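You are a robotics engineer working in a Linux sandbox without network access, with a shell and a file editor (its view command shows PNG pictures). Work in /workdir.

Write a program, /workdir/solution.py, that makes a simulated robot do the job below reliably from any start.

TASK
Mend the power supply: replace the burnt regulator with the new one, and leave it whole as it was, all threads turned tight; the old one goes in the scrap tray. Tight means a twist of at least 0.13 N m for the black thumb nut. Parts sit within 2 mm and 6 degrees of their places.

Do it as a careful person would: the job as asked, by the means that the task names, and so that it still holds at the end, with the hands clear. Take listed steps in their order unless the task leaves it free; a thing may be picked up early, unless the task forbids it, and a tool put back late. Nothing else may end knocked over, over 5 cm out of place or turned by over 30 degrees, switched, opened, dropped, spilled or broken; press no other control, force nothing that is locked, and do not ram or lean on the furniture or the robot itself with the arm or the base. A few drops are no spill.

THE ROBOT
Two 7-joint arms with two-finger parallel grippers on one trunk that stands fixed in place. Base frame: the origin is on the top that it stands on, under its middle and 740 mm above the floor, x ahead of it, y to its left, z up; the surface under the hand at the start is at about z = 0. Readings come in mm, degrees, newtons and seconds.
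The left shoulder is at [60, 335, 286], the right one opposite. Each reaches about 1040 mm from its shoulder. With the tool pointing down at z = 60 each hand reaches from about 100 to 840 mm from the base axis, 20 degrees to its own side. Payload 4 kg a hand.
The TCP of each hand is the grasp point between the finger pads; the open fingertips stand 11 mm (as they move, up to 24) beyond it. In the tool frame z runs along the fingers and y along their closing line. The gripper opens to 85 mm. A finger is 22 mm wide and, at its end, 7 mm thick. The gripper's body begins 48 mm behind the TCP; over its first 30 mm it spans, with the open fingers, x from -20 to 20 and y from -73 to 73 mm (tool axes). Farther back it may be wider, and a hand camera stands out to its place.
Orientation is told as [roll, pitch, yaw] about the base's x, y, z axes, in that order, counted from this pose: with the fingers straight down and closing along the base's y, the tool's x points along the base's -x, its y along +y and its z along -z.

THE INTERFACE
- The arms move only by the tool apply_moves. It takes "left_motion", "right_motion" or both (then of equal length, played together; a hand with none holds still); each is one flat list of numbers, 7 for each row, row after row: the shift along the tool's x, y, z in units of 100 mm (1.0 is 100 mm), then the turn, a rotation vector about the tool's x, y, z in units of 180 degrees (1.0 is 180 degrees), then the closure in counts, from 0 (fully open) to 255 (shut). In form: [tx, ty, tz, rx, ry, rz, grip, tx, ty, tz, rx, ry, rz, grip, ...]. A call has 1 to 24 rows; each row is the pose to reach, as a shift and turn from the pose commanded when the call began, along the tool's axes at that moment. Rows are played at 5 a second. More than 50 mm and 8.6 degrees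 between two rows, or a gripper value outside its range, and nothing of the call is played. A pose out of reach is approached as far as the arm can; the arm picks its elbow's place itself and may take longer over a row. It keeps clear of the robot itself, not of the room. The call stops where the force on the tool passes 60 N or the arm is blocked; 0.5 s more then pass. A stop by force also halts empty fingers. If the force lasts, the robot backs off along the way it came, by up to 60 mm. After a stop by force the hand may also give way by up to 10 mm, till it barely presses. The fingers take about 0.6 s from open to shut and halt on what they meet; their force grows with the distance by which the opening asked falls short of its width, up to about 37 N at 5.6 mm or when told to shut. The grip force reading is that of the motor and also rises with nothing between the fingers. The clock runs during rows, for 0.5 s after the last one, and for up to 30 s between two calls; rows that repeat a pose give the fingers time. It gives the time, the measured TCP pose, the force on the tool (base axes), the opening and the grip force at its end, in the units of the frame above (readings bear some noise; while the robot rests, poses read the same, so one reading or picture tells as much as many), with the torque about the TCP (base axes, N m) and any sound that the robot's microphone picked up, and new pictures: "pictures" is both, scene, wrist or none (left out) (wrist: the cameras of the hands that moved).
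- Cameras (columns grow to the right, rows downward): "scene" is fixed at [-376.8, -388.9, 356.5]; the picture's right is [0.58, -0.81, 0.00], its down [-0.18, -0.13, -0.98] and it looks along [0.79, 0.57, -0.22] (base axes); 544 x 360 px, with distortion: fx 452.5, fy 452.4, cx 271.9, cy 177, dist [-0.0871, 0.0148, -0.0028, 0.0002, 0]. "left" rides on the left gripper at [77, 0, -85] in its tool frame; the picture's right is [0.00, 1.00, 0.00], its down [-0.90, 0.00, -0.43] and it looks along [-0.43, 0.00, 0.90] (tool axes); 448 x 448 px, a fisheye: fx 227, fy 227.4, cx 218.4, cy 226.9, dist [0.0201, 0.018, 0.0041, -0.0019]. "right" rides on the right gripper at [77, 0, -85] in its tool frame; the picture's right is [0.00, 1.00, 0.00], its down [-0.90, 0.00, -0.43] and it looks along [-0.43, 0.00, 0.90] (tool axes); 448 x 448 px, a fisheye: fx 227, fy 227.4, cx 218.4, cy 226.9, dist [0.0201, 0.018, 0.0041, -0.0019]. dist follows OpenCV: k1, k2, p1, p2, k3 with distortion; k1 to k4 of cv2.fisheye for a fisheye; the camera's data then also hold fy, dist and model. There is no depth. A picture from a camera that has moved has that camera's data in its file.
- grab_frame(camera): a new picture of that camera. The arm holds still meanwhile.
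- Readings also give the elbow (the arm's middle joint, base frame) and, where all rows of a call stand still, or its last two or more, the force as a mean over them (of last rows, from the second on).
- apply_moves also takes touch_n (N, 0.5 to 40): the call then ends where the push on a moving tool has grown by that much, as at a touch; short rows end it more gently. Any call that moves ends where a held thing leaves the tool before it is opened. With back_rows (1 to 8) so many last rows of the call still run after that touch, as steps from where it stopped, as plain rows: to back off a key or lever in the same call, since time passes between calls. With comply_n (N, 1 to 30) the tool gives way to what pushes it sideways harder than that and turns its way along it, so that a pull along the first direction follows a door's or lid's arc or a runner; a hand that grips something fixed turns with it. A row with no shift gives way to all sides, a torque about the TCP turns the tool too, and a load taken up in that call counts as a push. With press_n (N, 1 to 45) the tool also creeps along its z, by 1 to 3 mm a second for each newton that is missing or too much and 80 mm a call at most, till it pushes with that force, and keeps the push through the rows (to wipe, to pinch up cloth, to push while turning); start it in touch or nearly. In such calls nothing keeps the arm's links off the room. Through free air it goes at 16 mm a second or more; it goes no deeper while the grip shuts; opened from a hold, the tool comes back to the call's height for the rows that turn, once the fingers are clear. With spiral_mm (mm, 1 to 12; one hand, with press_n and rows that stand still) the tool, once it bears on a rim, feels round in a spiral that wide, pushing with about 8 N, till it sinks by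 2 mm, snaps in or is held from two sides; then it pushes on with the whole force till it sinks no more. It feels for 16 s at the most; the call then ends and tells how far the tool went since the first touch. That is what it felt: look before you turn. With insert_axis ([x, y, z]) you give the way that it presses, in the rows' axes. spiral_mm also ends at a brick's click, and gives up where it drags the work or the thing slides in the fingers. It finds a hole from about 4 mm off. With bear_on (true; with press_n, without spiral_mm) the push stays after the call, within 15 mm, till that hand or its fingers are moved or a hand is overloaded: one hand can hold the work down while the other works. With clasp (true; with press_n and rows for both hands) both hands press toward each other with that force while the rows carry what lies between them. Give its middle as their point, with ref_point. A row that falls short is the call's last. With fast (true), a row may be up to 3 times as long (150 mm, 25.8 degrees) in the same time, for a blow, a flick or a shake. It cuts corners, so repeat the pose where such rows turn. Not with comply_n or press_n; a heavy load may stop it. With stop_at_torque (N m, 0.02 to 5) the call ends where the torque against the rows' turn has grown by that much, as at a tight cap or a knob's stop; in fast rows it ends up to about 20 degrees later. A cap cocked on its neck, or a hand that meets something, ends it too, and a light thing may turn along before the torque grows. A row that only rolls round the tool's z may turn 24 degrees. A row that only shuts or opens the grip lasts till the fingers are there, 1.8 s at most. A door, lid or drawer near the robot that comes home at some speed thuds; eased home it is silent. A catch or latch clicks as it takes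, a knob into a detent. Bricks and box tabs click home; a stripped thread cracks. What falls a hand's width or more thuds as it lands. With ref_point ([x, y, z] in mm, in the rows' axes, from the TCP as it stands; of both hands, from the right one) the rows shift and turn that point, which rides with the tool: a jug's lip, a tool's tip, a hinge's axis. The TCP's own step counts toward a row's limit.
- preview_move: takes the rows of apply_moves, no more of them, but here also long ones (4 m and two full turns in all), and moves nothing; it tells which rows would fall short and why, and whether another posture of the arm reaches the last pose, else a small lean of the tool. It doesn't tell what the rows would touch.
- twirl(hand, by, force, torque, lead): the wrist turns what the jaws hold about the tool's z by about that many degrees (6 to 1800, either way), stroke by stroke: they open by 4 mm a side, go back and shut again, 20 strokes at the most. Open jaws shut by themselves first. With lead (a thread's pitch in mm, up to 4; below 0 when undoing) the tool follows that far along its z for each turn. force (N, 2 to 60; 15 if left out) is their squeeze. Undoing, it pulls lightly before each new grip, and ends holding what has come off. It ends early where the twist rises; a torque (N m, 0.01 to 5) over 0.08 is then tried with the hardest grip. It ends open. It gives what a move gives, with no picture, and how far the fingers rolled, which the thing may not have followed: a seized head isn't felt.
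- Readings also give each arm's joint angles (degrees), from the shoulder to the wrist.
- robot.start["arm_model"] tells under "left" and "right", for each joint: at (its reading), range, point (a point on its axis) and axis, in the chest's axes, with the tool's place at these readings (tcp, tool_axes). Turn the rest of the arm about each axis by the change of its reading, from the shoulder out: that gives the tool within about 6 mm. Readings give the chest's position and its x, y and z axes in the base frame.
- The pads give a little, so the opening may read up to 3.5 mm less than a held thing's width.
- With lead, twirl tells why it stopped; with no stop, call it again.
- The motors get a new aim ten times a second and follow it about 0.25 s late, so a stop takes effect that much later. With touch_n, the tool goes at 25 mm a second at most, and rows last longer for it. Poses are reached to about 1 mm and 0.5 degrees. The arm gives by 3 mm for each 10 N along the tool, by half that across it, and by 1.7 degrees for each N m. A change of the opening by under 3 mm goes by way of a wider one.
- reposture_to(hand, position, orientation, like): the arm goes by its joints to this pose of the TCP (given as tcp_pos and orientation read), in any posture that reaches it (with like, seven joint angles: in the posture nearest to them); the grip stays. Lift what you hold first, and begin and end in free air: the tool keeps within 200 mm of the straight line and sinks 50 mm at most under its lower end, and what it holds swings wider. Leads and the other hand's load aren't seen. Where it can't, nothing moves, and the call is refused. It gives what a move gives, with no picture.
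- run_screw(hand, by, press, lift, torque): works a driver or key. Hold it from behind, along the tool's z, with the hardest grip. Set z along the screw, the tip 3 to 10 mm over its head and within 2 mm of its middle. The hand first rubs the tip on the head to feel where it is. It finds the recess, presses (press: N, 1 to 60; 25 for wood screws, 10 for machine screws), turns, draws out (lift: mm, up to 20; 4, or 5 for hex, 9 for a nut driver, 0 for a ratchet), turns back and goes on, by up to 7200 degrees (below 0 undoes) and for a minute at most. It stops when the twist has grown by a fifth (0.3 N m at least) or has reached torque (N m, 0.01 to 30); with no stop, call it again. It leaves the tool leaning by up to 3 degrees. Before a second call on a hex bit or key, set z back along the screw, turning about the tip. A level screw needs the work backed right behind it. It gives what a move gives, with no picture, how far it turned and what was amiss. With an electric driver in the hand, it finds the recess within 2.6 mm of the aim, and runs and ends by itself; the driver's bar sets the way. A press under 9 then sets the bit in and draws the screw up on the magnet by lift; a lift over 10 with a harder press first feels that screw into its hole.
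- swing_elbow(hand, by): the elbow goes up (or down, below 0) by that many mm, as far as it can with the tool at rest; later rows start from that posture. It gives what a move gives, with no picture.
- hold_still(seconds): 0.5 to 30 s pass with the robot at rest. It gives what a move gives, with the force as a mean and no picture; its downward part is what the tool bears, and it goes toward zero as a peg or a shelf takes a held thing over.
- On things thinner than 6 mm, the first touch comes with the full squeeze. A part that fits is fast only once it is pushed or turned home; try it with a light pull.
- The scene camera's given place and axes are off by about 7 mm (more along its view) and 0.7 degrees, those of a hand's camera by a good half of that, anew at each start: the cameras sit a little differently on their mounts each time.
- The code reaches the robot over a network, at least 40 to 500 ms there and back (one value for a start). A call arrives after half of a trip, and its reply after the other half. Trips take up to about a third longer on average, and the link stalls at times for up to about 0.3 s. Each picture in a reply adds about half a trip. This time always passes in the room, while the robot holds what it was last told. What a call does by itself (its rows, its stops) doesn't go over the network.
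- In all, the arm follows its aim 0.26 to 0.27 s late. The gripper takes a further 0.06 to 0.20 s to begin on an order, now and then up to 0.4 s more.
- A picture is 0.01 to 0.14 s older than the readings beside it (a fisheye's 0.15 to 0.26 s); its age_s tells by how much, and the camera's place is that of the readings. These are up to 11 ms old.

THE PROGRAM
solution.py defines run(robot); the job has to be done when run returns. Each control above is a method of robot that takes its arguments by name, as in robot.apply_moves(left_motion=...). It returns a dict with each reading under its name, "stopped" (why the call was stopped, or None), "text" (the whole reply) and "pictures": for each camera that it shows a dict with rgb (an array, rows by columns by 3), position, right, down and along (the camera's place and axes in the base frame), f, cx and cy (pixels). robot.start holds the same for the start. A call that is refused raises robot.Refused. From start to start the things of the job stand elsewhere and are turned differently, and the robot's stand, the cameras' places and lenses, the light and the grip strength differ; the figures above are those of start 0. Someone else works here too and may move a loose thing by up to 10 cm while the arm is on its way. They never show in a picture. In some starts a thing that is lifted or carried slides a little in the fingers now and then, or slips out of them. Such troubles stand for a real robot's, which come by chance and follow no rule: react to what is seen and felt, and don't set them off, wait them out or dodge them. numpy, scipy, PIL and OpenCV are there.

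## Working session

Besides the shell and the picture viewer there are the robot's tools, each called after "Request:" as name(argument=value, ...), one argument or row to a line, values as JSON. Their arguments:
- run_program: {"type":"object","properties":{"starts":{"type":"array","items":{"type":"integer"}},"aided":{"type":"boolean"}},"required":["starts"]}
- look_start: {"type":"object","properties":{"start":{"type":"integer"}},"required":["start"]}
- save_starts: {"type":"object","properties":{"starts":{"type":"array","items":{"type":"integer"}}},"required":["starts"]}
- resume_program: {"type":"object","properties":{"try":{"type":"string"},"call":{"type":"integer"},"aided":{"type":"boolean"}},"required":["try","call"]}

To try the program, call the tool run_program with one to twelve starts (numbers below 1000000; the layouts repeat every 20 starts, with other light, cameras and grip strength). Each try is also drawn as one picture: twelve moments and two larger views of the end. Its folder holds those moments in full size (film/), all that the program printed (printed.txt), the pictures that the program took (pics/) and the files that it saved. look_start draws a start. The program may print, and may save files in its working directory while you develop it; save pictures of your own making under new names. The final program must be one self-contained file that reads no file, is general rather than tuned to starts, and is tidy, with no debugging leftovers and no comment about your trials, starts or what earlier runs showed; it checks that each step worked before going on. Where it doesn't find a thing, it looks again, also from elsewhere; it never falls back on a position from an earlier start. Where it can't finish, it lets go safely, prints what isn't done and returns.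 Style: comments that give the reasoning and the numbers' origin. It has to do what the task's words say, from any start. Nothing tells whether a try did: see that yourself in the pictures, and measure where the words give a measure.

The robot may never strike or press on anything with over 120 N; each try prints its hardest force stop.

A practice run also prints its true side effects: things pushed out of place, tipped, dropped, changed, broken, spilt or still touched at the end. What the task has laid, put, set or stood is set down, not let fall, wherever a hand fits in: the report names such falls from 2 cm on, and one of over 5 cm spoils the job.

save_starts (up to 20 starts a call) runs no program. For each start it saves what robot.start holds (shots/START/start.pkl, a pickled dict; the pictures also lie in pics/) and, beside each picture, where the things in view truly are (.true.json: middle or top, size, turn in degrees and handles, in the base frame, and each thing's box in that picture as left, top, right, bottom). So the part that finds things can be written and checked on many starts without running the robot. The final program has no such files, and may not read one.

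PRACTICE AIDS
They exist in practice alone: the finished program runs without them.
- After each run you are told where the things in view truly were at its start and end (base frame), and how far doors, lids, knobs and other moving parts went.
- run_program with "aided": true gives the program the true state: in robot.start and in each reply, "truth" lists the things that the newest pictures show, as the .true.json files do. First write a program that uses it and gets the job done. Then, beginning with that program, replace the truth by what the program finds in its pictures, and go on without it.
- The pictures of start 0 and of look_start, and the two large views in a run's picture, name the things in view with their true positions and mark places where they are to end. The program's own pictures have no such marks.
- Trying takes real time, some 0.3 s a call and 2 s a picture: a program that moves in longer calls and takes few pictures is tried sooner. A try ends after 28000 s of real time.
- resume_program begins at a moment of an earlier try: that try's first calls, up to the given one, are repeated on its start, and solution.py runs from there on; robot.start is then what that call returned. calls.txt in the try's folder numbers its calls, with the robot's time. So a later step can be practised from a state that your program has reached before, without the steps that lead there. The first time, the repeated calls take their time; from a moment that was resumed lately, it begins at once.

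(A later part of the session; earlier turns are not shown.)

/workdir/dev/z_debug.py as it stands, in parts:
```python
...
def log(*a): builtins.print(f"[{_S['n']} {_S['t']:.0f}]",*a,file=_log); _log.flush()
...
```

```bash
cd /workdir; cut -c1-215 runs/015_start1/log.txt | grep -v "  pull" | sed -e 's/stopped in row/row/; s/(right hand): //' 
```

```text
[0 0] STEP 0 look over the bench real 0
[0 0]  spot power supply True 280.0 230.2 0.0 87.7 0.0 
[0 0]  spot new regulator True 353.7 44.2 0.0 -39.5 0.0 
[0 0]  spot scrap tray True 429.4 -158.4 0.0 88.8 0.0 
[2 10]  parked left
[3 10]   preview right hand would fall short: row 4, 5 (row 4: joint 6, 7 at its end (1 is at the shoulder); short by 10.0 mm and 34.0 degrees; another posture of the arm reaches the last
[4 10]   preview right hand would fall short: row 4, 5 (row 4: joint 6, 7 at its end (1 is at the shoulder); short by 16.0 mm and 57.0 degrees; another posture of the arm reaches the last
[5 10]   preview right hand would fall short: row 3, 4 (row 3: joint 6, 7 at its end (1 is at the shoulder); short by 34.0 mm and 80.0 degrees; another posture of the arm reaches the last
[10 18]  track power supply True 0.84 278.6 236.9 0.0 87.5 0.0 TRUE [280.  232.8] z0.0 y-92.0 t0
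[14 23]  track power supply True 0.78 276.6 232.5 0.0 87.6 0.0 TRUE [280.  232.8] z0.0 y-92.0 t0
[19 30]  track power supply True 0.83 280.8 229.3 0.0 87.6 0.0 TRUE [280.  232.8] z0.0 y-92.0 t0
[19 30]  calibrated right [ 3.24  0.1  -3.8  -0.33  0.12 -0.02] 280.4 233.2 0.0 87.7 0.0 [0.85, 0.79, 0.83]
[19 30] STEP 1 take off the first nut real 40
[20 30]   preview right hand would fall short: row 4, 5, 6 (row 4: joint 6, 7 at its end (1 is at the shoulder); short by 1.0 mm and 9.0 degrees; another posture of the arm reaches the las
[21 30]   preview right hand would fall short: row 4, 5, 6, 7 (row 4: joint 6, 7 at its end (1 is at the shoulder); short by 2.0 mm and 39.0 degrees; another posture of the arm reaches the
[22 30]   preview right hand would fall short: row 3, 4, 5, 6 (row 3: joint 6, 7 at its end (1 is at the shoulder); short by 5.0 mm and 70.0 degrees; another posture of the arm reaches the
[23 30]  stroke 45
[27 40]  track power supply True 0.86 280.5 233.7 0.0 -92.3 0.0 TRUE [280.  232.8] z0.0 y-92.0 t0
[30 42]  track power supply True 0.84 280.6 233.6 0.0 -92.4 0.0 TRUE [280.  232.8] z0.0 y-92.0 t0
[173 277]  hold first nut right 278.5 180.5 140.0 -67.8 179.8 turn 45 held [ 0.   0.  26.5] gap 22.0 F [-0.1, 0.1, 0.1]
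[175 279]  free_spot 144.0 200.0 0.0 0.0 0.0
[178 283]  measure first nut 0.82 held [-4.   0.  31.3] 147.8 200.2 130.9 0.0 0.2 TRUE [144. 200.] z136.0 y62.0 t0
[180 293]   move {'touch_n': 4} [140.3, 200.8, 26.4] [-0.2, 0.1, 0.0] F [0.1, 0.0, 1.0] T [0.01, -0.02, 0.0] gap 22.0 row 10 the force on the tool changed by as much as
[184 297]  track first nut True 0.98 140.5 201.4 0.0 0.1 0.0 TRUE [141. 201.] z0.0 y62.0 t0
[184 297] STEP 2 take off the second nut real 416
[185 297]   preview right hand would fall short: row 2, 3, 4, 5, 6, 7 (row 2: the arm would meet the other arm; short by 35.0 mm and 51.0 degrees; another posture of the arm reaches the last
[186 297]   preview right hand would fall short: row 2, 3, 4, 5, 6, 7 (row 2: the arm would meet the other arm; short by 32.0 mm and 41.0 degrees; another posture of the arm reaches the last
[187 297]   preview right hand would fall short: row 2, 3, 4, 5, 6, 7, 8 (row 2: the arm would meet the other arm; short by 57.0 mm and 62.0 degrees; another posture of the arm reaches the l
[188 297]   preview right hand would fall short: row 2, 3, 4, 5, 6, 7 (row 2: the arm would meet the other arm; short by 53.0 mm and 50.0 degrees; another posture of the arm reaches the last
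[191 311]  parked right
[192 311]  stroke 130
[198 321]  track power supply True 0.86 273.6 230.7 0.0 -92.1 0.0 TRUE [280.  231.8] z0.0 y-92.0 t0
[203 328]  track power supply True 0.84 279.3 226.7 0.0 -92.1 0.0 TRUE [280.  231.8] z0.0 y-92.0 t0
[207 333]  track power supply True 0.90 284.5 231.1 0.0 -92.0 0.0 TRUE [280.  231.8] z0.0 y-92.0 t0
[212 340]  track power supply True 0.84 280.8 238.4 0.0 -92.2 0.0 TRUE [280.  231.8] z0.0 y-92.0 t0
[212 340]  spot power supply True 280.8 238.4 0.0 -92.2 0.0 TRUE [280.  231.8] z0.0 y-92.0 t0
[212 340]  calibrated left [-1.68  4.32  3.9   0.02 -0.06 -0.02] 279.4 232.2 0.0 -92.1 0.0 [0.84, 0.84, 0.86, 0.83]
[217 351]  track power supply True 0.83 279.2 232.4 0.0 -92.2 0.0 TRUE [280.  231.8] z0.0 y-92.0 t0
[220 354]  track power supply True 0.83 279.1 232.3 0.0 -92.2 0.0 TRUE [280.  231.8] z0.0 y-92.0 t0
[269 474]  hold second nut left 280.4 283.3 141.3 -63.1 179.9 turn 130 held [ 0.   0.  26.5] gap 21.9 F [0.7, -0.4, -0.1]
[271 475]   preview left hand would fall short: row 4, 5 (row 4: joint 6, 7 at its end (1 is at the shoulder); short by 15.0 mm and 53.0 degrees; another posture of the arm reaches the last 
[272 475]  free_spot 216.0 44.0 0.0 120.0 0.0
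[275 483]  measure second nut 0.88 held [-4.   0.  31.1] 212.9 48.1 131.7 120.1 0.3 TRUE [215.  45.] z136.0 y-88.0 t0
[277 492]   move {'touch_n': 4} [218.5, 40.1, 26.4] [0.0, 0.0, 120.0] F [-1.1, 0.9, 0.1] T [-0.01, 0.0, -0.02] gap 21.9 row 10 (left hand): the force on the tool changed by as much as 
[282 498]  track second nut True 0.98 218.3 40.0 0.0 120.1 0.0 TRUE [218.  40.] z0.0 y-88.0 t0
[282 498] STEP 3 take off the cover real 667
[286 503]  track power supply True 0.83 279.4 232.3 0.0 -91.9 0.0 TRUE [280.  232.8] z0.0 y-92.0 t0
[289 505]  track power supply True 0.76 279.5 232.7 0.0 -91.9 0.0 TRUE [280.  232.8] z0.0 y-92.0 t0
[291 510]  hold cover left 279.4 232.0 128.8 178.4 179.8 turn 24 held [ 0.4 -0.  80.8] gap 12.0 F [-0.7, -0.7, -0.5]
[293 512]  free_spot 336.0 464.0 0.0 -60.0 0.0
[296 517]  measure cover 0.87 held [ 0.2 -0.  80.4] 335.8 464.5 137.6 -60.5 0.4 TRUE [336. 464.] z137.0 y-60.0 t0
[298 526]   move {'touch_n': 4} [336.6, 463.4, 80.8] [-0.1, 0.0, -149.8] F [0.4, 0.9, 1.1] T [-0.12, 0.04, -0.05] gap 12.0 row 8 (left hand): the force on the tool changed by as much as w
[302 530]  track cover True 0.89 336.7 463.5 0.0 -60.2 0.0 TRUE [337. 463.] z0.0 y-60.0 t0
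[302 530] STEP 4 take off the fan real 704
[306 536]  track power supply True 0.91 279.5 232.4 0.0 -91.9 0.0 TRUE [280.  232.8] z0.0 y-92.0 t0
[309 540]  track power supply True 0.90 279.7 232.5 0.0 -92.0 0.0 TRUE [280.  232.8] z0.0 y-92.0 t0
[311 544]  hold fan left 279.9 233.2 106.9 88.2 179.7 turn -67 held [ 0.7 -0.  23.9] gap 50.0 F [-0.4, -0.7, 0.0]
[313 546]  free_spot 276.0 92.0 0.0 -90.0 0.0
[316 550]  measure fan 0.84 held [ 0.7 -0.2 23.6] 276.1 91.6 135.1 -90.4 0.2 TRUE [276.  91.] z135.0 y-90.0 t0
[318 559]   move {'touch_n': 4} [275.6, 92.8, 23.8] [0.3, 0.1, 90.2] F [0.7, -0.2, 0.9] T [0.01, 0.04, 0.04] gap 50.0 row 8 (left hand): the force on the tool changed by as much as w
[322 564]  track fan True 0.85 275.0 91.7 0.0 -90.2 0.0 TRUE [275.  92.] z0.0 y-90.0 t0
[322 564] STEP 5 take off the heat sink real 743
[326 568]  track power supply True 0.96 279.4 232.8 0.0 -92.0 0.0 TRUE [280.  232.8] z0.0 y-92.0 t0
[329 572]  track power supply True 0.89 279.5 232.7 0.0 -91.9 0.0 TRUE [280.  232.8] z0.0 y-92.0 t0
[333 579]  hold heat sink left 279.6 232.5 85.2 88.0 179.8 turn -67 held [-0.1  0.  23.2] gap 49.9 F [0.7, -0.1, 0.7]
[335 581]  free_spot 276.0 -40.0 0.0 -60.0 0.0
[338 586]  measure heat sink 0.84 held [ 0.3  0.1 22.2] 276.0 -41.1 136.2 -60.1 0.2 TRUE [276. -41.] z135.0 y-60.0 t0
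[340 595]   move {'touch_n': 4} [275.5, -39.7, 23.4] [-0.2, -0.1, 119.9] F [0.1, 0.3, 0.1] T [0.01, 0.03, -0.02] gap 49.9 row 8 (left hand): the force on the tool changed by as much as w
[344 600]  track heat sink True 0.98 275.0 -39.8 0.0 -60.3 0.0 TRUE [276. -40.] z0.0 y-60.0 t0
[344 600] STEP 6 put the burnt regulator in the scrap tray real 793
[348 604]  track power supply True 0.97 279.6 232.6 0.0 -91.9 0.0 TRUE [280.  232.8] z0.0 y-92.0 t0
[351 610]  track power supply True 0.94 279.6 232.5 0.0 -92.0 0.0 TRUE [280.  232.8] z0.0 y-92.0 t0
[354 614]  hold burnt regulator left 279.6 232.6 77.3 87.8 179.9 turn -67 held [ 0.   0.  29.3] gap 36.2 F [0.1, -0.3, 0.8]
[359 622]  track scrap tray False 0.52 429.4 -158.4 0.0 88.8 0.0 TRUE [ 434. -160.] z0.0 y-90.0 t0
[359 622]  measure burnt regulator 0.91 held [-2.3  0.  31.6] 429.0 -156.3 130.9 -46.0 3.3 TRUE [ 430. -158.] z133.0 y-46.0 t0
[361 634]   move {'touch_n': 4} [434.9, -156.4, 34.3] [0.3, 3.4, 133.5] F [0.3, 0.4, 1.0] T [0.04, 0.0, 0.01] gap 36.2 row 10 (left hand): the force on the tool changed by as much as 
[365 638]  track burnt regulator True 1.00 435.6 -157.8 4.0 133.8 0.0 TRUE [ 436. -158.] z4.0 y-46.0 t0
[365 638] PRINT Trying again: the burnt regulator was not where it was last seen.
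[365 638] STEP 6 put the burnt regulator in the scrap tray real 841
[365 638] STEP 7 fit the new regulator real 841
[369 643]  track new regulator True 1.00 354.1 47.8 0.0 -39.2 0.0 TRUE [354.  48.] z0.0 y-39.0 t0
[372 650]  track new regulator True 0.95 354.2 47.9 0.0 -39.5 0.0 TRUE [354.  48.] z0.0 y-39.0 t0
[374 653]  hold new regulator left 353.5 48.6 29.5 140.6 179.7 turn 5 held [ 0.8  0.  29.5] gap 35.9 F [0.0, -1.0, 1.1]
[380 662]  track power supply True 0.99 279.5 232.6 0.0 -91.9 0.0 TRUE [280.  232.8] z0.0 y-92.0 t0
[380 662]  measure new regulator 0.64 held [-1.4  0.3 33.9] 278.9 235.4 130.6 -92.1 3.0 TRUE [279. 233.] z135.0 y-92.0 t0
[384 669]  track power supply True 0.97 279.5 232.7 0.0 -91.9 0.0 TRUE [280.  232.8] z0.0 y-92.0 t0
[384 669]  measure new regulator 0.93 held [-0.6  0.2 31.2] 280.2 231.7 65.7 -91.9 0.5 TRUE [281. 230.] z67.0 y-91.0 t3
[386 673]   move {'touch_n': 4} [279.7, 234.2, 80.9] [0.0, 2.7, 88.6] F [0.0, 0.5, -0.4] T [0.03, -0.01, -0.02] gap 35.9 row 6 (left hand): the force on the tool changed by as much as w
[388 674]  measure new regulator 0.96 held [ 0.6 -0.1 29.7] 279.8 232.1 51.2 -91.5 1.8 TRUE [280. 232.] z51.0 y-91.0 t2
[389 684]   move {'press_n': 10, 'spiral_mm': 4} [279.9, 233.4, 77.5] [0.0, 0.1, 88.6] F [-0.5, 0.8, 0.0] T [0.03, -0.01, -0.02] gap 35.9 row 3 (left hand): it sank and bears again, or is held from two  t
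[391 685]  measure new regulator 0.89 held [ 0.9  0.4 29.9] 279.2 232.5 47.6 -91.8 1.0 TRUE [279. 232.] z48.0 y-91.0 t0
[395 690]  track power supply True 0.96 279.4 232.7 0.0 -92.0 0.0 TRUE [280.  232.8] z0.0 y-92.0 t0
[395 690]  seated new regulator 1.00 [-0.2 -0.2 -0.6 -0.3  2.5  0.3] TRUE [279. 232.] z48.0 y-91.0 t0
[395 690] STEP 8 fit the heat sink real 903
[399 694]  track heat sink True 0.98 275.1 -39.6 0.0 -60.4 0.0 TRUE [276. -40.] z0.0 y-60.0 t0
[402 701]  track heat sink True 0.95 275.3 -39.5 0.0 -60.2 0.0 TRUE [276. -40.] z0.0 y-60.0 t0
[404 705]  hold heat sink left 274.6 -38.9 24.4 119.7 179.7 turn 0 held [ 0.9  0.  24.4] gap 50.0 F [-0.7, 0.7, 0.6]
[410 714]  track power supply True 0.96 279.4 232.4 0.0 -91.9 0.0 TRUE [280.  232.8] z0.0 y-92.0 t0
[410 714]  measure heat sink 0.86 held [ 0.1  0.  23.2] 278.8 233.2 136.7 -92.1 0.3 TRUE [279. 233.] z135.0 y-92.0 t0
[414 721]  track power supply True 0.94 279.4 232.8 0.0 -91.9 0.0 TRUE [280.  232.8] z0.0 y-92.0 t0
[414 721]  measure heat sink 0.91 held [-0.2  0.2 23.6] 280.2 232.5 82.5 -92.1 0.3 TRUE [280. 233.] z81.0 y-92.0 t0
[416 725]   move {'touch_n': 4} [279.3, 231.7, 86.5] [-0.1, -0.2, 88.5] F [1.3, 0.7, -0.8] T [-0.08, -0.04, -0.03] gap 50.0 row 11 (left hand): the force on the tool changed by as much as 
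[418 726]  measure heat sink 0.94 held [-0.1 -0.1 23.2] 279.4 231.8 63.4 -91.7 0.2 TRUE [279. 232.] z62.0 y-91.0 t0
[422 731]  track power supply True 0.96 279.5 232.4 0.0 -92.0 0.0 TRUE [280.  232.8] z0.0 y-92.0 t0
[422 731]  seated heat sink 0.94 [ 0.4 -0.2  1.6 -0.3 -0.8  0.3] TRUE [279. 233.] z62.0 y-91.0 t0
[422 731] STEP 9 fit the fan real 961
[426 735]  track fan True 0.97 275.2 91.7 0.0 -90.1 0.0 TRUE [275.  92.] z0.0 y-90.0 t0
[429 742]  track fan True 0.86 275.3 91.6 0.0 -90.2 0.0 TRUE [275.  92.] z0.0 y-90.0 t0
[431 746]  hold fan left 275.3 92.4 23.2 89.8 180.0 turn -42 held [ 0.8 -0.  23.2] gap 49.8 F [0.0, 0.6, -1.0]
[437 754]  track power supply True 0.98 279.3 232.7 0.0 -91.9 0.0 TRUE [280.  232.8] z0.0 y-92.0 t0
[437 754]  measure fan 0.84 held [ 0.7  0.3 23.1] 280.8 232.3 134.7 -92.0 0.2 TRUE [281. 232.] z135.0 y-92.0 t0
[441 760]  track power supply True 0.88 279.5 232.7 0.0 -91.8 0.0 TRUE [280.  232.8] z0.0 y-92.0 t0
[441 760]  measure fan 0.88 held [ 0.5  0.2 23. ] 278.8 233.2 99.5 -92.1 0.3 TRUE [279. 233.] z99.0 y-92.0 t0
[446 768]   move {'touch_n': 4} [279.3, 232.9, 106.2] [-0.1, 0.2, 88.2] F [0.2, -0.1, 0.5] T [0.0, 0.05, 0.03] gap 49.8 row 8 (left hand): the force on the tool changed by as much as w
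[448 769]  measure fan 0.92 held [ 0.4  0.2 23.2] 279.4 232.0 83.1 -92.0 0.3 TRUE [280. 232.] z83.0 y-91.0 t0
[452 773]  track power supply True 0.95 279.3 232.2 0.0 -92.0 0.0 TRUE [280.  232.8] z0.0 y-92.0 t0
[452 773]  seated fan 0.86 [ 0.6  0.2  0.2  0.4 -0.1 -0.1] TRUE [280. 232.] z83.0 y-91.0 t0
[452 773] STEP 10 fit the cover real 1021
[456 780]  track cover True 0.92 336.7 463.4 0.0 -60.2 0.0 TRUE [337. 463.] z0.0 y-60.0 t0
[459 784]  track cover True 0.79 336.9 463.5 0.0 -60.2 0.0 TRUE [337. 463.] z0.0 y-60.0 t0
[462 789]  hold cover left 337.1 463.6 81.8 -150.2 179.9 turn 5 held [-0.4  0.  81.8] gap 12.2 F [-0.4, 0.6, 1.3]
[468 798]  track power supply True 0.99 279.3 232.4 0.0 -91.7 0.0 TRUE [280.  232.8] z0.0 y-92.0 t0
[468 798]  measure cover 0.86 held [-1.1  0.1 81.3] 278.6 232.3 137.0 -92.5 0.6 TRUE [279. 233.] z136.0 y-92.0 t0
[472 805]  track power supply False 0.59 279.3 232.4 0.0 -91.7 0.0 TRUE [280.  232.8] z0.0 y-92.0 t0
[472 805]  measure cover 0.74 held [-0.9  0.1 81.5] 280.5 232.1 67.4 -91.7 0.3 TRUE [280. 232.] z66.0 y-91.0 t1
[475 811]   move {'touch_n': 4} [279.4, 232.4, 130.1] [-0.2, 0.5, 178.6] F [1.0, -0.3, 0.1] T [0.15, 0.05, -0.01] gap 12.2 row 10 (left hand): the force on the tool changed by as much as 
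[477 812]  measure cover 0.67 held [ 2.8  0.1 82.1] 282.8 232.6 48.0 -91.8 3.0 TRUE [279. 233.] z48.0 y-91.0 t0
[481 817]  track power supply True 0.80 279.3 232.4 0.0 -92.0 0.0 TRUE [280.  232.8] z0.0 y-92.0 t0
[481 817]  seated cover 0.75 [ 0.2 -0.2  0.2 -0.2 -0.1  0.1] TRUE [279. 232.] z48.0 y-92.0 t0
[481 817] STEP 11 screw the first nut tight real 1079
[483 823]  parked left
[484 823]   preview right hand would fall short: row 6, 7, 8, 9, 10, 11 (row 6: the arm would meet the robot's body; short by 25.0 mm and 67.0 degrees; another posture of the arm reaches the
[485 823]   preview right hand would fall short: row 6, 7, 8, 9, 10, 11 (row 6: the arm would meet the robot's body; short by 25.0 mm and 67.0 degrees; another posture of the arm reaches the
[486 823]   preview right hand would fall short: row 6, 7, 8, 9, 10, 11 (row 6: the arm would meet the robot's body; short by 25.0 mm and 67.0 degrees; another posture of the arm reaches the
[487 823]   preview right hand would fall short: row 6, 7, 8, 9, 10, 11 (row 6: the arm would meet the robot's body; short by 25.0 mm and 67.0 degrees; another posture of the arm reaches the
[488 823]   preview right hand would fall short: row 6, 7, 8, 9, 10, 11, 12 (row 6: the arm would meet the robot's body; short by 25.0 mm and 67.0 degrees; another posture of the arm reaches
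[489 823]   preview right hand would fall short: row 6, 7, 8, 9, 10, 11 (row 6: the arm would meet the robot's body; short by 25.0 mm and 67.0 degrees; another posture of the arm reaches the
[490 823]   preview right hand would fall short: row 6, 7, 8, 9 (row 6: the arm would meet the robot's body; short by 25.0 mm and 67.0 degrees; another posture of the arm reaches the last po
[491 823]   preview right hand would fall short: row 8, 9 (row 8: the arm would meet the other arm; short by 49.0 mm and 0.0 degrees; another posture of the arm reaches the last pose)
[497 838]  track first nut True 1.00 140.7 201.4 0.0 0.2 0.0 TRUE [141. 201.] z0.0 y62.0 t0
[500 845]  track first nut True 0.81 140.6 201.6 0.0 0.4 0.0 TRUE [141. 201.] z0.0 y62.0 t0
[503 849]  hold first nut right 140.4 202.0 26.2 -134.7 179.9 turn -36 held [-0.1 -0.  26.2] gap 22.1 F [-0.2, -1.2, 1.0]
[507 855]  stroke 130
[510 860]  track power supply True 0.68 279.7 233.2 0.0 -91.6 0.0 TRUE [280.  232.8] z0.0 y-92.0 t0
[510 860]  measure first nut 0.55 held [-0.1  0.  24.6] 277.7 180.4 136.5 152.0 0.2 TRUE [278. 181.] z135.0 y-146.0 t1
[514 865]  track power supply True 0.72 279.5 232.9 0.0 -91.6 0.0 TRUE [280.  232.8] z0.0 y-92.0 t0
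[514 865]  measure first nut 0.52 held [-0.1 -0.  25.4] 278.4 180.9 117.7 152.6 0.2 TRUE [278. 181.] z117.0 y-146.0 t1
[516 869]   move {'touch_n': 4} [277.9, 180.3, 133.4] [0.0, 0.0, 17.6] F [-0.6, 0.3, 0.7] T [0.08, 0.02, 0.01] gap 22.1 row 6 the force on the tool changed by as much as 
[517 874]   move {'stop_at_torque': 0.22} [278.2, 180.2, 132.9] [-0.4, 0.1, 117.3] F [-0.7, -3.1, 2.6] T [-0.22, 0.25, 0.01] gap 22.1 
[524 890]   move {'stop_at_torque': 0.1} [278.4, 180.0, 133.0] [-0.2, 0.3, 116.6] F [1.6, -4.1, 0.7] T [0.03, -0.03, -0.01] gap 21.9 
[528 901]   move {'stop_at_torque': 0.1} [277.6, 181.1, 132.7] [-0.4, -0.1, 116.7] F [-0.8, -2.0, -0.1] T [0.05, 0.08, -0.05] gap 21.6 
[532 913]   move {'stop_at_torque': 0.1} [278.0, 180.5, 132.0] [-0.1, -0.1, 116.6] F [-1.5, -4.0, 0.5] T [0.03, 0.08, 0.0] gap 22.0 
[536 924]   move {'stop_at_torque': 0.1} [277.9, 180.6, 131.6] [-0.1, -0.2, 116.7] F [-0.2, -5.2, -0.6] T [0.02, 0.14, -0.02] gap 21.8 
[540 936]   move {'stop_at_torque': 0.1} [278.0, 180.4, 131.2] [-0.2, -0.2, 116.7] F [-0.4, -3.3, -0.8] T [0.05, 0.08, -0.02] gap 22.0 
[544 947]   move {'stop_at_torque': 0.1} [277.7, 180.9, 129.9] [-0.1, -0.1, 117.1] F [0.1, -1.4, 0.3] T [0.06, 0.04, -0.01] gap 21.7 
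[548 959]   move {'stop_at_torque': 0.1} [277.7, 180.6, 130.3] [-0.2, -0.2, 116.6] F [-0.8, -3.2, 0.1] T [0.01, 0.07, 0.0] gap 22.0 
[552 968]   move {'stop_at_torque': 0.1} [278.4, 179.9, 128.7] [-0.1, -0.1, -77.8] F [-0.3, -0.4, 0.8] T [-0.04, -0.1, -0.01] gap 21.5 row 6 the torque grew by the amount asked; the com
[557 976]   move {'stop_at_torque': 0.22} [278.1, 180.9, 129.1] [0.0, -0.1, -93.9] F [-0.4, 0.5, -0.1] T [-0.04, -0.29, -0.03] gap 21.5 row 5 the torque grew by the amount asked; the com
[561 979]  track power supply True 0.87 279.7 232.5 0.0 -91.7 0.0 TRUE [279.  231.8] z0.0 y-92.0 t0
[561 979]  check_nut
[561 979] STEP 12 screw the second nut tight real 1326
[565 984]  track second nut True 0.88 218.3 40.9 0.0 120.3 0.0 TRUE [218.  40.] z0.0 y-88.0 t0
[568 991]  track second nut True 0.81 218.7 41.0 0.0 120.4 0.0 TRUE [218.  40.] z0.0 y-88.0 t0
[572 997]  hold second nut right 218.5 40.8 26.9 -149.8 179.8 turn -37 held [ 0.4 -0.  26.9] gap 22.4 F [0.7, -0.5, 0.4]
[576 1004]  stroke 130
[579 1009]  track power supply True 0.86 279.1 232.6 0.0 -91.7 0.0 TRUE [279.  231.8] z0.0 y-92.0 t0
[579 1009]  measure second nut 0.47 held [ 0.4 -0.  26.9] 281.3 285.2 135.9 -69.7 0.1 TRUE [282. 286.] z135.0 y81.0 t4
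[582 1012]  track power supply True 0.83 279.3 232.4 0.0 -91.7 0.0 TRUE [279.  231.8] z0.0 y-92.0 t0
[582 1012]  measure second nut 0.41 held [ 0.4 -0.  26.9] 280.2 283.9 119.0 -69.7 0.1 TRUE [281. 284.] z118.0 y81.0 t4
[585 1017]   move {'touch_n': 4} [280.8, 284.1, 134.0] [0.0, -0.1, 20.3] F [0.3, 0.1, -0.3] T [0.0, -0.01, -0.02] gap 21.8 row 5 the force on the tool changed by as much as 
[586 1022]   move {'stop_at_torque': 0.22} [280.8, 284.1, 133.4] [0.0, -0.1, 120.2] F [-1.5, -4.7, 4.6] T [-0.04, -0.05, 0.02] gap 21.8 
[592 1037]   move {'stop_at_torque': 0.1} [280.7, 284.4, 133.2] [0.1, -0.2, 120.5] F [-2.4, -3.6, 0.1] T [0.03, 0.0, 0.02] gap 22.0 
[596 1050]   move {'stop_at_torque': 0.1} [280.7, 284.7, 133.1] [-0.1, 0.0, 120.5] F [0.3, -1.4, 0.2] T [0.01, 0.02, 0.01] gap 21.7 
[603 1066]   move {'stop_at_torque': 0.1} [280.9, 284.2, 132.1] [0.0, 0.0, 120.1] F [2.4, 1.0, -0.7] T [0.03, -0.04, 0.03] gap 22.0 
[607 1078]   move {'stop_at_torque': 0.1} [281.5, 283.2, 132.1] [-0.1, 0.0, 120.0] F [0.4, -2.7, 0.9] T [0.0, -0.18, 0.0] gap 21.7 
[611 1091]   move {'stop_at_torque': 0.1} [281.0, 284.0, 131.5] [0.2, 0.2, 120.1] F [0.5, -0.4, 0.3] T [-0.04, 0.03, -0.01] gap 22.1 
[615 1103]   move {'stop_at_torque': 0.1} [280.9, 284.1, 130.7] [0.1, 0.1, 120.3] F [1.7, 0.5, -0.7] T [0.12, -0.03, -0.03] gap 21.3 
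[619 1115]   move {'stop_at_torque': 0.1} [281.0, 284.0, 130.5] [-0.1, 0.0, 120.4] F [2.7, -0.1, 2.9] T [0.11, -0.23, -0.03] gap 22.3 
[623 1125]   move {'stop_at_torque': 0.1} [280.8, 284.9, 129.5] [-0.3, 0.3, -70.6] F [-1.5, -0.4, 1.0] T [-0.03, 0.03, -0.07] gap 21.8 row 5 the torque grew by the amount asked; the com
[627 1133]   move {'stop_at_torque': 0.22} [281.1, 284.6, 129.1] [-0.2, 0.2, -99.8] F [0.3, 0.2, 0.7] T [0.0, 0.08, -0.03] gap 21.4 row 8 the torque grew by the amount asked; the com
[631 1136]  track power supply True 0.79 279.2 232.7 0.0 -91.9 0.0 TRUE [279.  231.8] z0.0 y-92.0 t0
[631 1136]  check_nut
[631 1136] PRINT Done: the new regulator is in, the supply is closed, and the burnt one is in the scrap tray.
[633 1140] END real 1568
```

```bash
cd /workdir; cat > dev/lg.sh <<'E'
#!/bin/bash
# lg.sh run from to
awk -v a=${2:-0} -v b=${3:-99999} '{n=substr($1,2)+0; if(n>=a&&n<=b)print}' /workdir/runs/$1/log.txt | sed -E 's/stopped in row/row/; s/\((right|left) hand\): //; s/the force on the tool changed.*/touch/; s/the torque grew.*/torque/; s/ \(1 is at the shoulder\)//; s/; another posture.*/ AP/; s/hand would fall short: row [0-9, ]*//' | cut -c1-200
E
chmod +x dev/lg.sh; dev/lg.sh 015_start2 470 545 | grep -v preview; dev/lg.sh 015_start2 660 700 | grep -v preview;  dev/lg.sh 015_start2 | grep -E "stroke|parked|free_spot|STEP"; echo; dev/lg.sh 015_start3 265 310
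```

```text
[471 699]  track power supply True 0.96 333.0 228.8 0.0 -47.1 0.0 TRUE [332.4 228.1] z0.0 y-47.0 t0
[471 699]  seated new regulator 0.99 [-0.1  0.2  0.9 -0.3  2.1  0. ] TRUE [333. 228.] z48.0 y-47.0 t0
[471 699] STEP 8 fit the heat sink real 961
[476 704]  track heat sink True 0.98 168.1 -17.0 0.0 -119.7 0.0 TRUE [168. -18.] z0.0 y-120.0 t0
[479 711]  track heat sink True 0.74 167.9 -16.6 0.0 -119.9 0.0 TRUE [168. -18.] z0.0 y-120.0 t0
[482 716]  hold heat sink right 167.8 -16.5 24.9 60.0 179.6 turn 169 held [ 0.2 -0.  24.9] gap 50.0 F [-1.2, -0.1, -0.3]
[488 724]  track power supply True 0.87 333.1 228.9 0.0 -47.2 0.0 TRUE [332.4 228.1] z0.0 y-47.0 t0
[488 724]  measure heat sink 0.78 held [-0.   0.2 28.6] 332.3 228.9 131.1 -46.9 3.5 TRUE [333. 228.] z135.0 y-47.0 t0
[492 730]  track power supply True 0.83 332.9 228.9 0.0 -47.1 0.0 TRUE [332.4 228.1] z0.0 y-47.0 t0
[492 730]  measure heat sink 0.81 held [ 0.6  0.4 28. ] 334.3 228.0 84.9 -47.3 0.2 TRUE [334. 228.] z86.0 y-47.0 t3
[494 733]   move {'touch_n': 4} [332.1, 231.2, 100.6] [0.5, 3.2, 132.8] F [0.0, -0.4, -0.7] T [-0.01, 0.04, -0.02] gap 50.0 row 6 touch
[496 734]  measure heat sink 0.89 held [ 1.2 -0.7 23.4] 334.2 229.7 77.3 -46.9 3.6 TRUE [333. 230.] z73.0 y-47.0 t4
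[497 738]   move {'press_n': 10, 'spiral_mm': 4} [330.8, 229.1, 87.7] [-0.2, 2.4, 132.7] F [-0.2, -0.4, 1.5] T [-0.05, 0.04, 0.02] gap 50.0 row 3 it sank and bears again, or is held from two the right
[499 739]  measure heat sink 0.83 held [ 1.7 -0.9 23.3] 333.5 228.1 64.5 -47.0 2.6 TRUE [332. 228.] z61.0 y-47.0 t2
[500 747]   move {'press_n': 10, 'spiral_mm': 4} [331.1, 228.4, 87.3] [-1.4, 1.3, 132.9] F [-0.2, -0.9, 0.4] T [-0.01, 0.03, 0.03] gap 50.0 row 3 it sank and bears again, or is held from two the right
[502 748]  measure heat sink 0.79 held [ 1.8 -1.  23.1] 333.8 227.7 64.4 -46.8 2.1 TRUE [332. 227.] z61.0 y-47.0 t2
[502 748] PRINT Trying again: the heat sink does not go home.
[502 748] STEP 8 fit the heat sink real 1042
[508 753]  track power supply True 0.90 333.1 229.0 0.0 -47.2 0.0 TRUE [332.4 228.1] z0.0 y-47.0 t0
[508 753]  measure heat sink 0.77 held [-0.2 -0.2 28.4] 330.6 229.3 130.0 -47.5 3.8 TRUE [332. 228.] z133.0 y-48.0 t0
[512 759]  track power supply True 0.84 332.7 228.7 0.0 -47.1 0.0 TRUE [332.4 228.1] z0.0 y-47.0 t0
[512 759]  measure heat sink 0.82 held [ 0.2 -0.2 28.3] 334.0 228.3 84.1 -47.0 0.3 TRUE [334. 228.] z85.0 y-47.0 t4
[516 766]   move {'touch_n': 4} [331.0, 230.0, 87.9] [0.0, 3.6, 132.4] F [-0.4, -1.2, 0.4] T [0.01, 0.01, -0.01] gap 50.0 row 11 touch
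[518 767]  measure heat sink 0.83 held [ 1.4 -0.6 23.3] 333.4 228.3 64.8 -47.2 3.9 TRUE [332. 229.] z61.0 y-48.0 t4
[519 784]   move {'press_n': 10, 'spiral_mm': 4} [331.9, 228.9, 86.4] [0.3, 0.2, 131.8] F [-2.4, -5.0, 11.3] T [0.04, 0.02, 0.45] gap 50.0  the right tool went since the first touch: [1.0, -1.3, -1.1]
[521 785]  measure heat sink 0.89 held [ 1.8 -0.3 23. ] 333.2 227.6 63.4 -47.8 0.5 TRUE [333. 228.] z61.0 y-48.0 t0
[525 790]  track power supply True 0.97 332.7 229.0 0.0 -47.1 0.0 TRUE [332.4 228.1] z0.0 y-47.0 t0
[525 790]  seated heat sink 0.93 [ 0.9 -0.   1.6  0.2 -0.6 -0.6] TRUE [333. 228.] z62.0 y-48.0 t0
[525 790] STEP 9 fit the fan real 1108
[531 795]  track fan True 0.77 84.8 174.8 0.0 -29.8 0.0 TRUE [ 85. 174.] z0.0 y-30.0 t0
[534 801]  track fan True 0.95 84.8 174.6 0.0 -30.0 0.0 TRUE [ 85. 174.] z0.0 y-30.0 t0
[539 808]  hold fan right 85.2 174.9 24.6 150.2 179.8 turn -117 held [-0.2  0.  24.6] gap 50.1 F [0.1, -0.3, -0.3]
[545 816]  track power supply True 0.88 332.9 228.9 0.0 -47.2 0.0 TRUE [332.4 228.1] z0.0 y-47.0 t0
[545 816]  measure fan 0.79 held [-1.1 -0.8 24.6] 333.0 230.5 134.9 -47.1 0.3 TRUE [333. 229.] z135.0 y-47.0 t0
[663 1030]  track second nut True 0.63 169.4 226.1 0.0 0.4 0.0 TRUE [169. 225.] z0.0 y109.0 t0
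[667 1035]  hold second nut right 168.9 226.1 26.4 0.7 179.9 turn 102 held [-0.4 -0.  26.4] gap 23.3 F [-0.3, -0.2, 0.3]
[671 1042]  stroke 130
[674 1046]  track power supply True 0.74 333.2 228.8 0.0 -47.1 0.0 TRUE [333.4 228.1] z0.0 y-47.0 t0
[674 1046]  measure second nut 0.46 held [-0.4 -0.  26.4] 298.9 266.5 135.4 18.1 0.2 TRUE [299. 267.] z134.0 y125.0 t13
[677 1049]  track power supply True 0.71 333.2 228.5 0.0 -47.0 0.0 TRUE [333.4 228.1] z0.0 y-47.0 t0
[677 1049]  measure second nut 0.35 held [-0.4 -0.  26.4] 299.1 266.6 119.3 18.6 0.2 TRUE [299. 267.] z118.0 y125.0 t12
[679 1053]   move {'touch_n': 4} [297.2, 266.9, 135.5] [0.0, -0.2, 18.6] F [-0.1, -1.0, 1.3] T [-0.01, 0.01, -0.03] gap 23.3 row 5 touch
[680 1058]   move {'stop_at_torque': 0.22} [297.6, 266.6, 133.2] [0.0, -0.1, 118.4] F [1.6, 0.9, -0.1] T [-0.09, 0.12, 0.0] gap 21.8 
[681 1059]   pull 0.4 [296.5, 266.9, 135.2] [0.6, -0.7, -0.4]
[682 1060]   pull -0.1 [296.7, 266.6, 137.2] [-0.5, 0.1, 0.1]
[683 1061]   pull -0.1 [296.9, 266.7, 139.1] [0.1, 0.4, -0.5]
[683 1061] PRINT Trying again: the thread did not catch.
[683 1061] STEP 12 screw the second nut tight real 1491
[687 1061]  stroke 45
[691 1069]  track power supply True 0.80 333.3 229.7 0.0 -46.8 0.0 TRUE [333.4 228.1] z0.0 y-47.0 t0
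[691 1069]  measure second nut 0.58 held [-0.4 -0.  26.7] 298.5 266.8 134.5 -66.9 0.0 TRUE [298. 267.] z137.0 y38.0 t2
[694 1072]  track power supply True 0.83 333.5 229.6 0.0 -46.7 0.0 TRUE [333.4 228.1] z0.0 y-47.0 t0
[694 1072]  measure second nut 0.48 held [-0.4 -0.  26.7] 298.6 267.1 118.8 -66.4 0.0 TRUE [298. 268.] z121.0 y39.0 t2
[697 1077]   move {'touch_n': 4} [298.0, 268.1, 133.6] [0.0, -0.1, -66.4] F [1.2, -0.1, 1.2] T [0.02, -0.02, -0.04] gap 21.8 row 6 touch
[698 1086]   move {'press_n': 10, 'spiral_mm': 4} [298.3, 266.1, 130.8] [-0.3, 0.0, -66.3] F [0.3, 0.0, 0.2] T [0.04, -0.05, -0.01] gap 21.7 row 3 it sank and bears again, or is held from two the righ
[699 1089]   move {'stop_at_torque': 0.22} [297.6, 266.2, 130.5] [-0.2, -0.3, -156.3] F [-1.5, -2.0, 2.0] T [0.13, 0.14, 0.04] gap 21.7 
[700 1090]   pull -1.1 [297.6, 266.2, 130.4] [-2.0, -1.7, 0.3]
[0 0] STEP 0 look over the bench real 0
[2 10]  parked left
[19 28] STEP 1 take off the first nut real 36
[23 28]  stroke 45
[183 263]  free_spot 408.0 92.0 0.0 120.0 0.0
[192 282] STEP 2 take off the second nut real 425
[196 282]  stroke 45
[344 506]  free_spot 168.0 224.0 0.0 0.0 0.0
[353 523] STEP 3 take off the cover real 736
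[368 543]  free_spot 216.0 104.0 0.0 -30.0 0.0
[377 559] STEP 4 take off the fan real 780
[389 574]  free_spot 84.0 176.0 0.0 -30.0 0.0
[398 592] STEP 5 take off the heat sink real 823
[413 610]  free_spot 168.0 -16.0 0.0 -120.0 0.0
[422 627] STEP 6 put the burnt regulator in the scrap tray real 865
[444 662] STEP 6 put the burnt regulator in the scrap tray real 910
[444 662] STEP 7 fit the new regulator real 910
[471 699] STEP 8 fit the heat sink real 961
[502 748] STEP 8 fit the heat sink real 1042
[525 790] STEP 9 fit the fan real 1108
[556 829] STEP 10 fit the cover real 1160
[584 866] STEP 11 screw the first nut tight real 1205
[597 888]  stroke 130
[655 1017] STEP 12 screw the second nut tight real 1434
[671 1042]  stroke 130
[683 1061] STEP 12 screw the second nut tight real 1491
[687 1061]  stroke 45

[267 446]  hold burnt regulator right 240.3 137.8 78.1 -119.3 180.0 turn -8 held [ 0.2  0.  30.1] gap 36.0 F [2.2, -1.0, 0.3]
[272 453]  track scrap tray True 0.63 380.6 -162.0 0.0 90.0 0.0 TRUE [ 384. -160.] z0.0 y-90.0 t0
[272 453]  measure burnt regulator 0.72 held [-3.3 -1.3 33.6] 376.6 -170.8 131.0 -135.5 4.9 TRUE [ 380. -170.] z134.0 y-136.0 t0
[274 462]   move {'touch_n': 4} [381.8, -162.0, 35.8] [-0.2, 4.8, -136.5] F [0.7, 0.2, 0.2] T [-0.03, 0.03, 0.02] gap 36.0 row 9 touch
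[278 465]  track burnt regulator True 1.00 382.3 -160.1 4.0 43.4 0.0 TRUE [ 383. -161.] z4.0 y-137.0 t0
[278 465] PRINT Trying again: the burnt regulator was not where it was last seen.
[278 465] STEP 6 put the burnt regulator in the scrap tray real 657
[278 465] STEP 7 fit the new regulator real 657
[282 469]  track new regulator True 1.00 263.3 -28.2 0.0 -116.8 0.0 TRUE [264. -29.] z0.0 y-117.0 t0
[282 469]  spot new regulator True 263.3 -28.2 0.0 -116.8 0.0 TRUE [264. -29.] z0.0 y-117.0 t0
[285 475]  track new regulator False 0.00 263.3 -28.2 0.0 -116.8 0.0 TRUE [197. -77.] z0.0 y-123.0 t0
[285 475] PRINT Trying again: the new regulator has moved.
[285 475] STEP 7 fit the new regulator real 667
[290 479]  track new regulator False 0.00 263.3 -28.2 0.0 -116.8 0.0 TRUE [197. -77.] z0.0 y-123.0 t0
[290 479]  spot new regulator True 196.5 -76.1 0.0 -123.6 0.0 TRUE [197. -77.] z0.0 y-123.0 t0
[290 479] PRINT Trying again: the new regulator was not where it was last seen.
[290 479] STEP 7 fit the new regulator real 675
[294 484]  track new regulator True 1.00 196.3 -76.6 0.0 -123.7 0.0 TRUE [197. -77.] z0.0 y-123.0 t0
[297 491]  track new regulator True 0.80 196.6 -76.1 0.0 -123.3 0.0 TRUE [197. -77.] z0.0 y-123.0 t0
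[298 492]   move {'touch_n': 6} [196.0, -76.9, 36.1] [0.0, -0.2, -123.5] F [-0.1, -0.8, 1.3] T [0.02, 0.04, 0.01] gap 49.6 row 2 touch
[298 492] PRINT Trying again: something is in the way.
[298 492] STEP 7 fit the new regulator real 688
[303 496]  track new regulator True 1.00 196.3 -76.6 0.0 -123.3 0.0 TRUE [197. -77.] z0.0 y-123.0 t0
[306 502]  track new regulator True 0.82 196.6 -76.2 0.0 -123.2 0.0 TRUE [197. -77.] z0.0 y-123.0 t0
[307 504]   move {'touch_n': 6} [197.1, -76.5, 35.8] [-0.2, -0.1, -123.0] F [-0.3, -1.2, 1.3] T [0.02, -0.01, 0.04] gap 49.6 row 2 touch
[307 504] PRINT Trying again: something is in the way.
[307 504] STEP 7 fit the new regulator real 700
```

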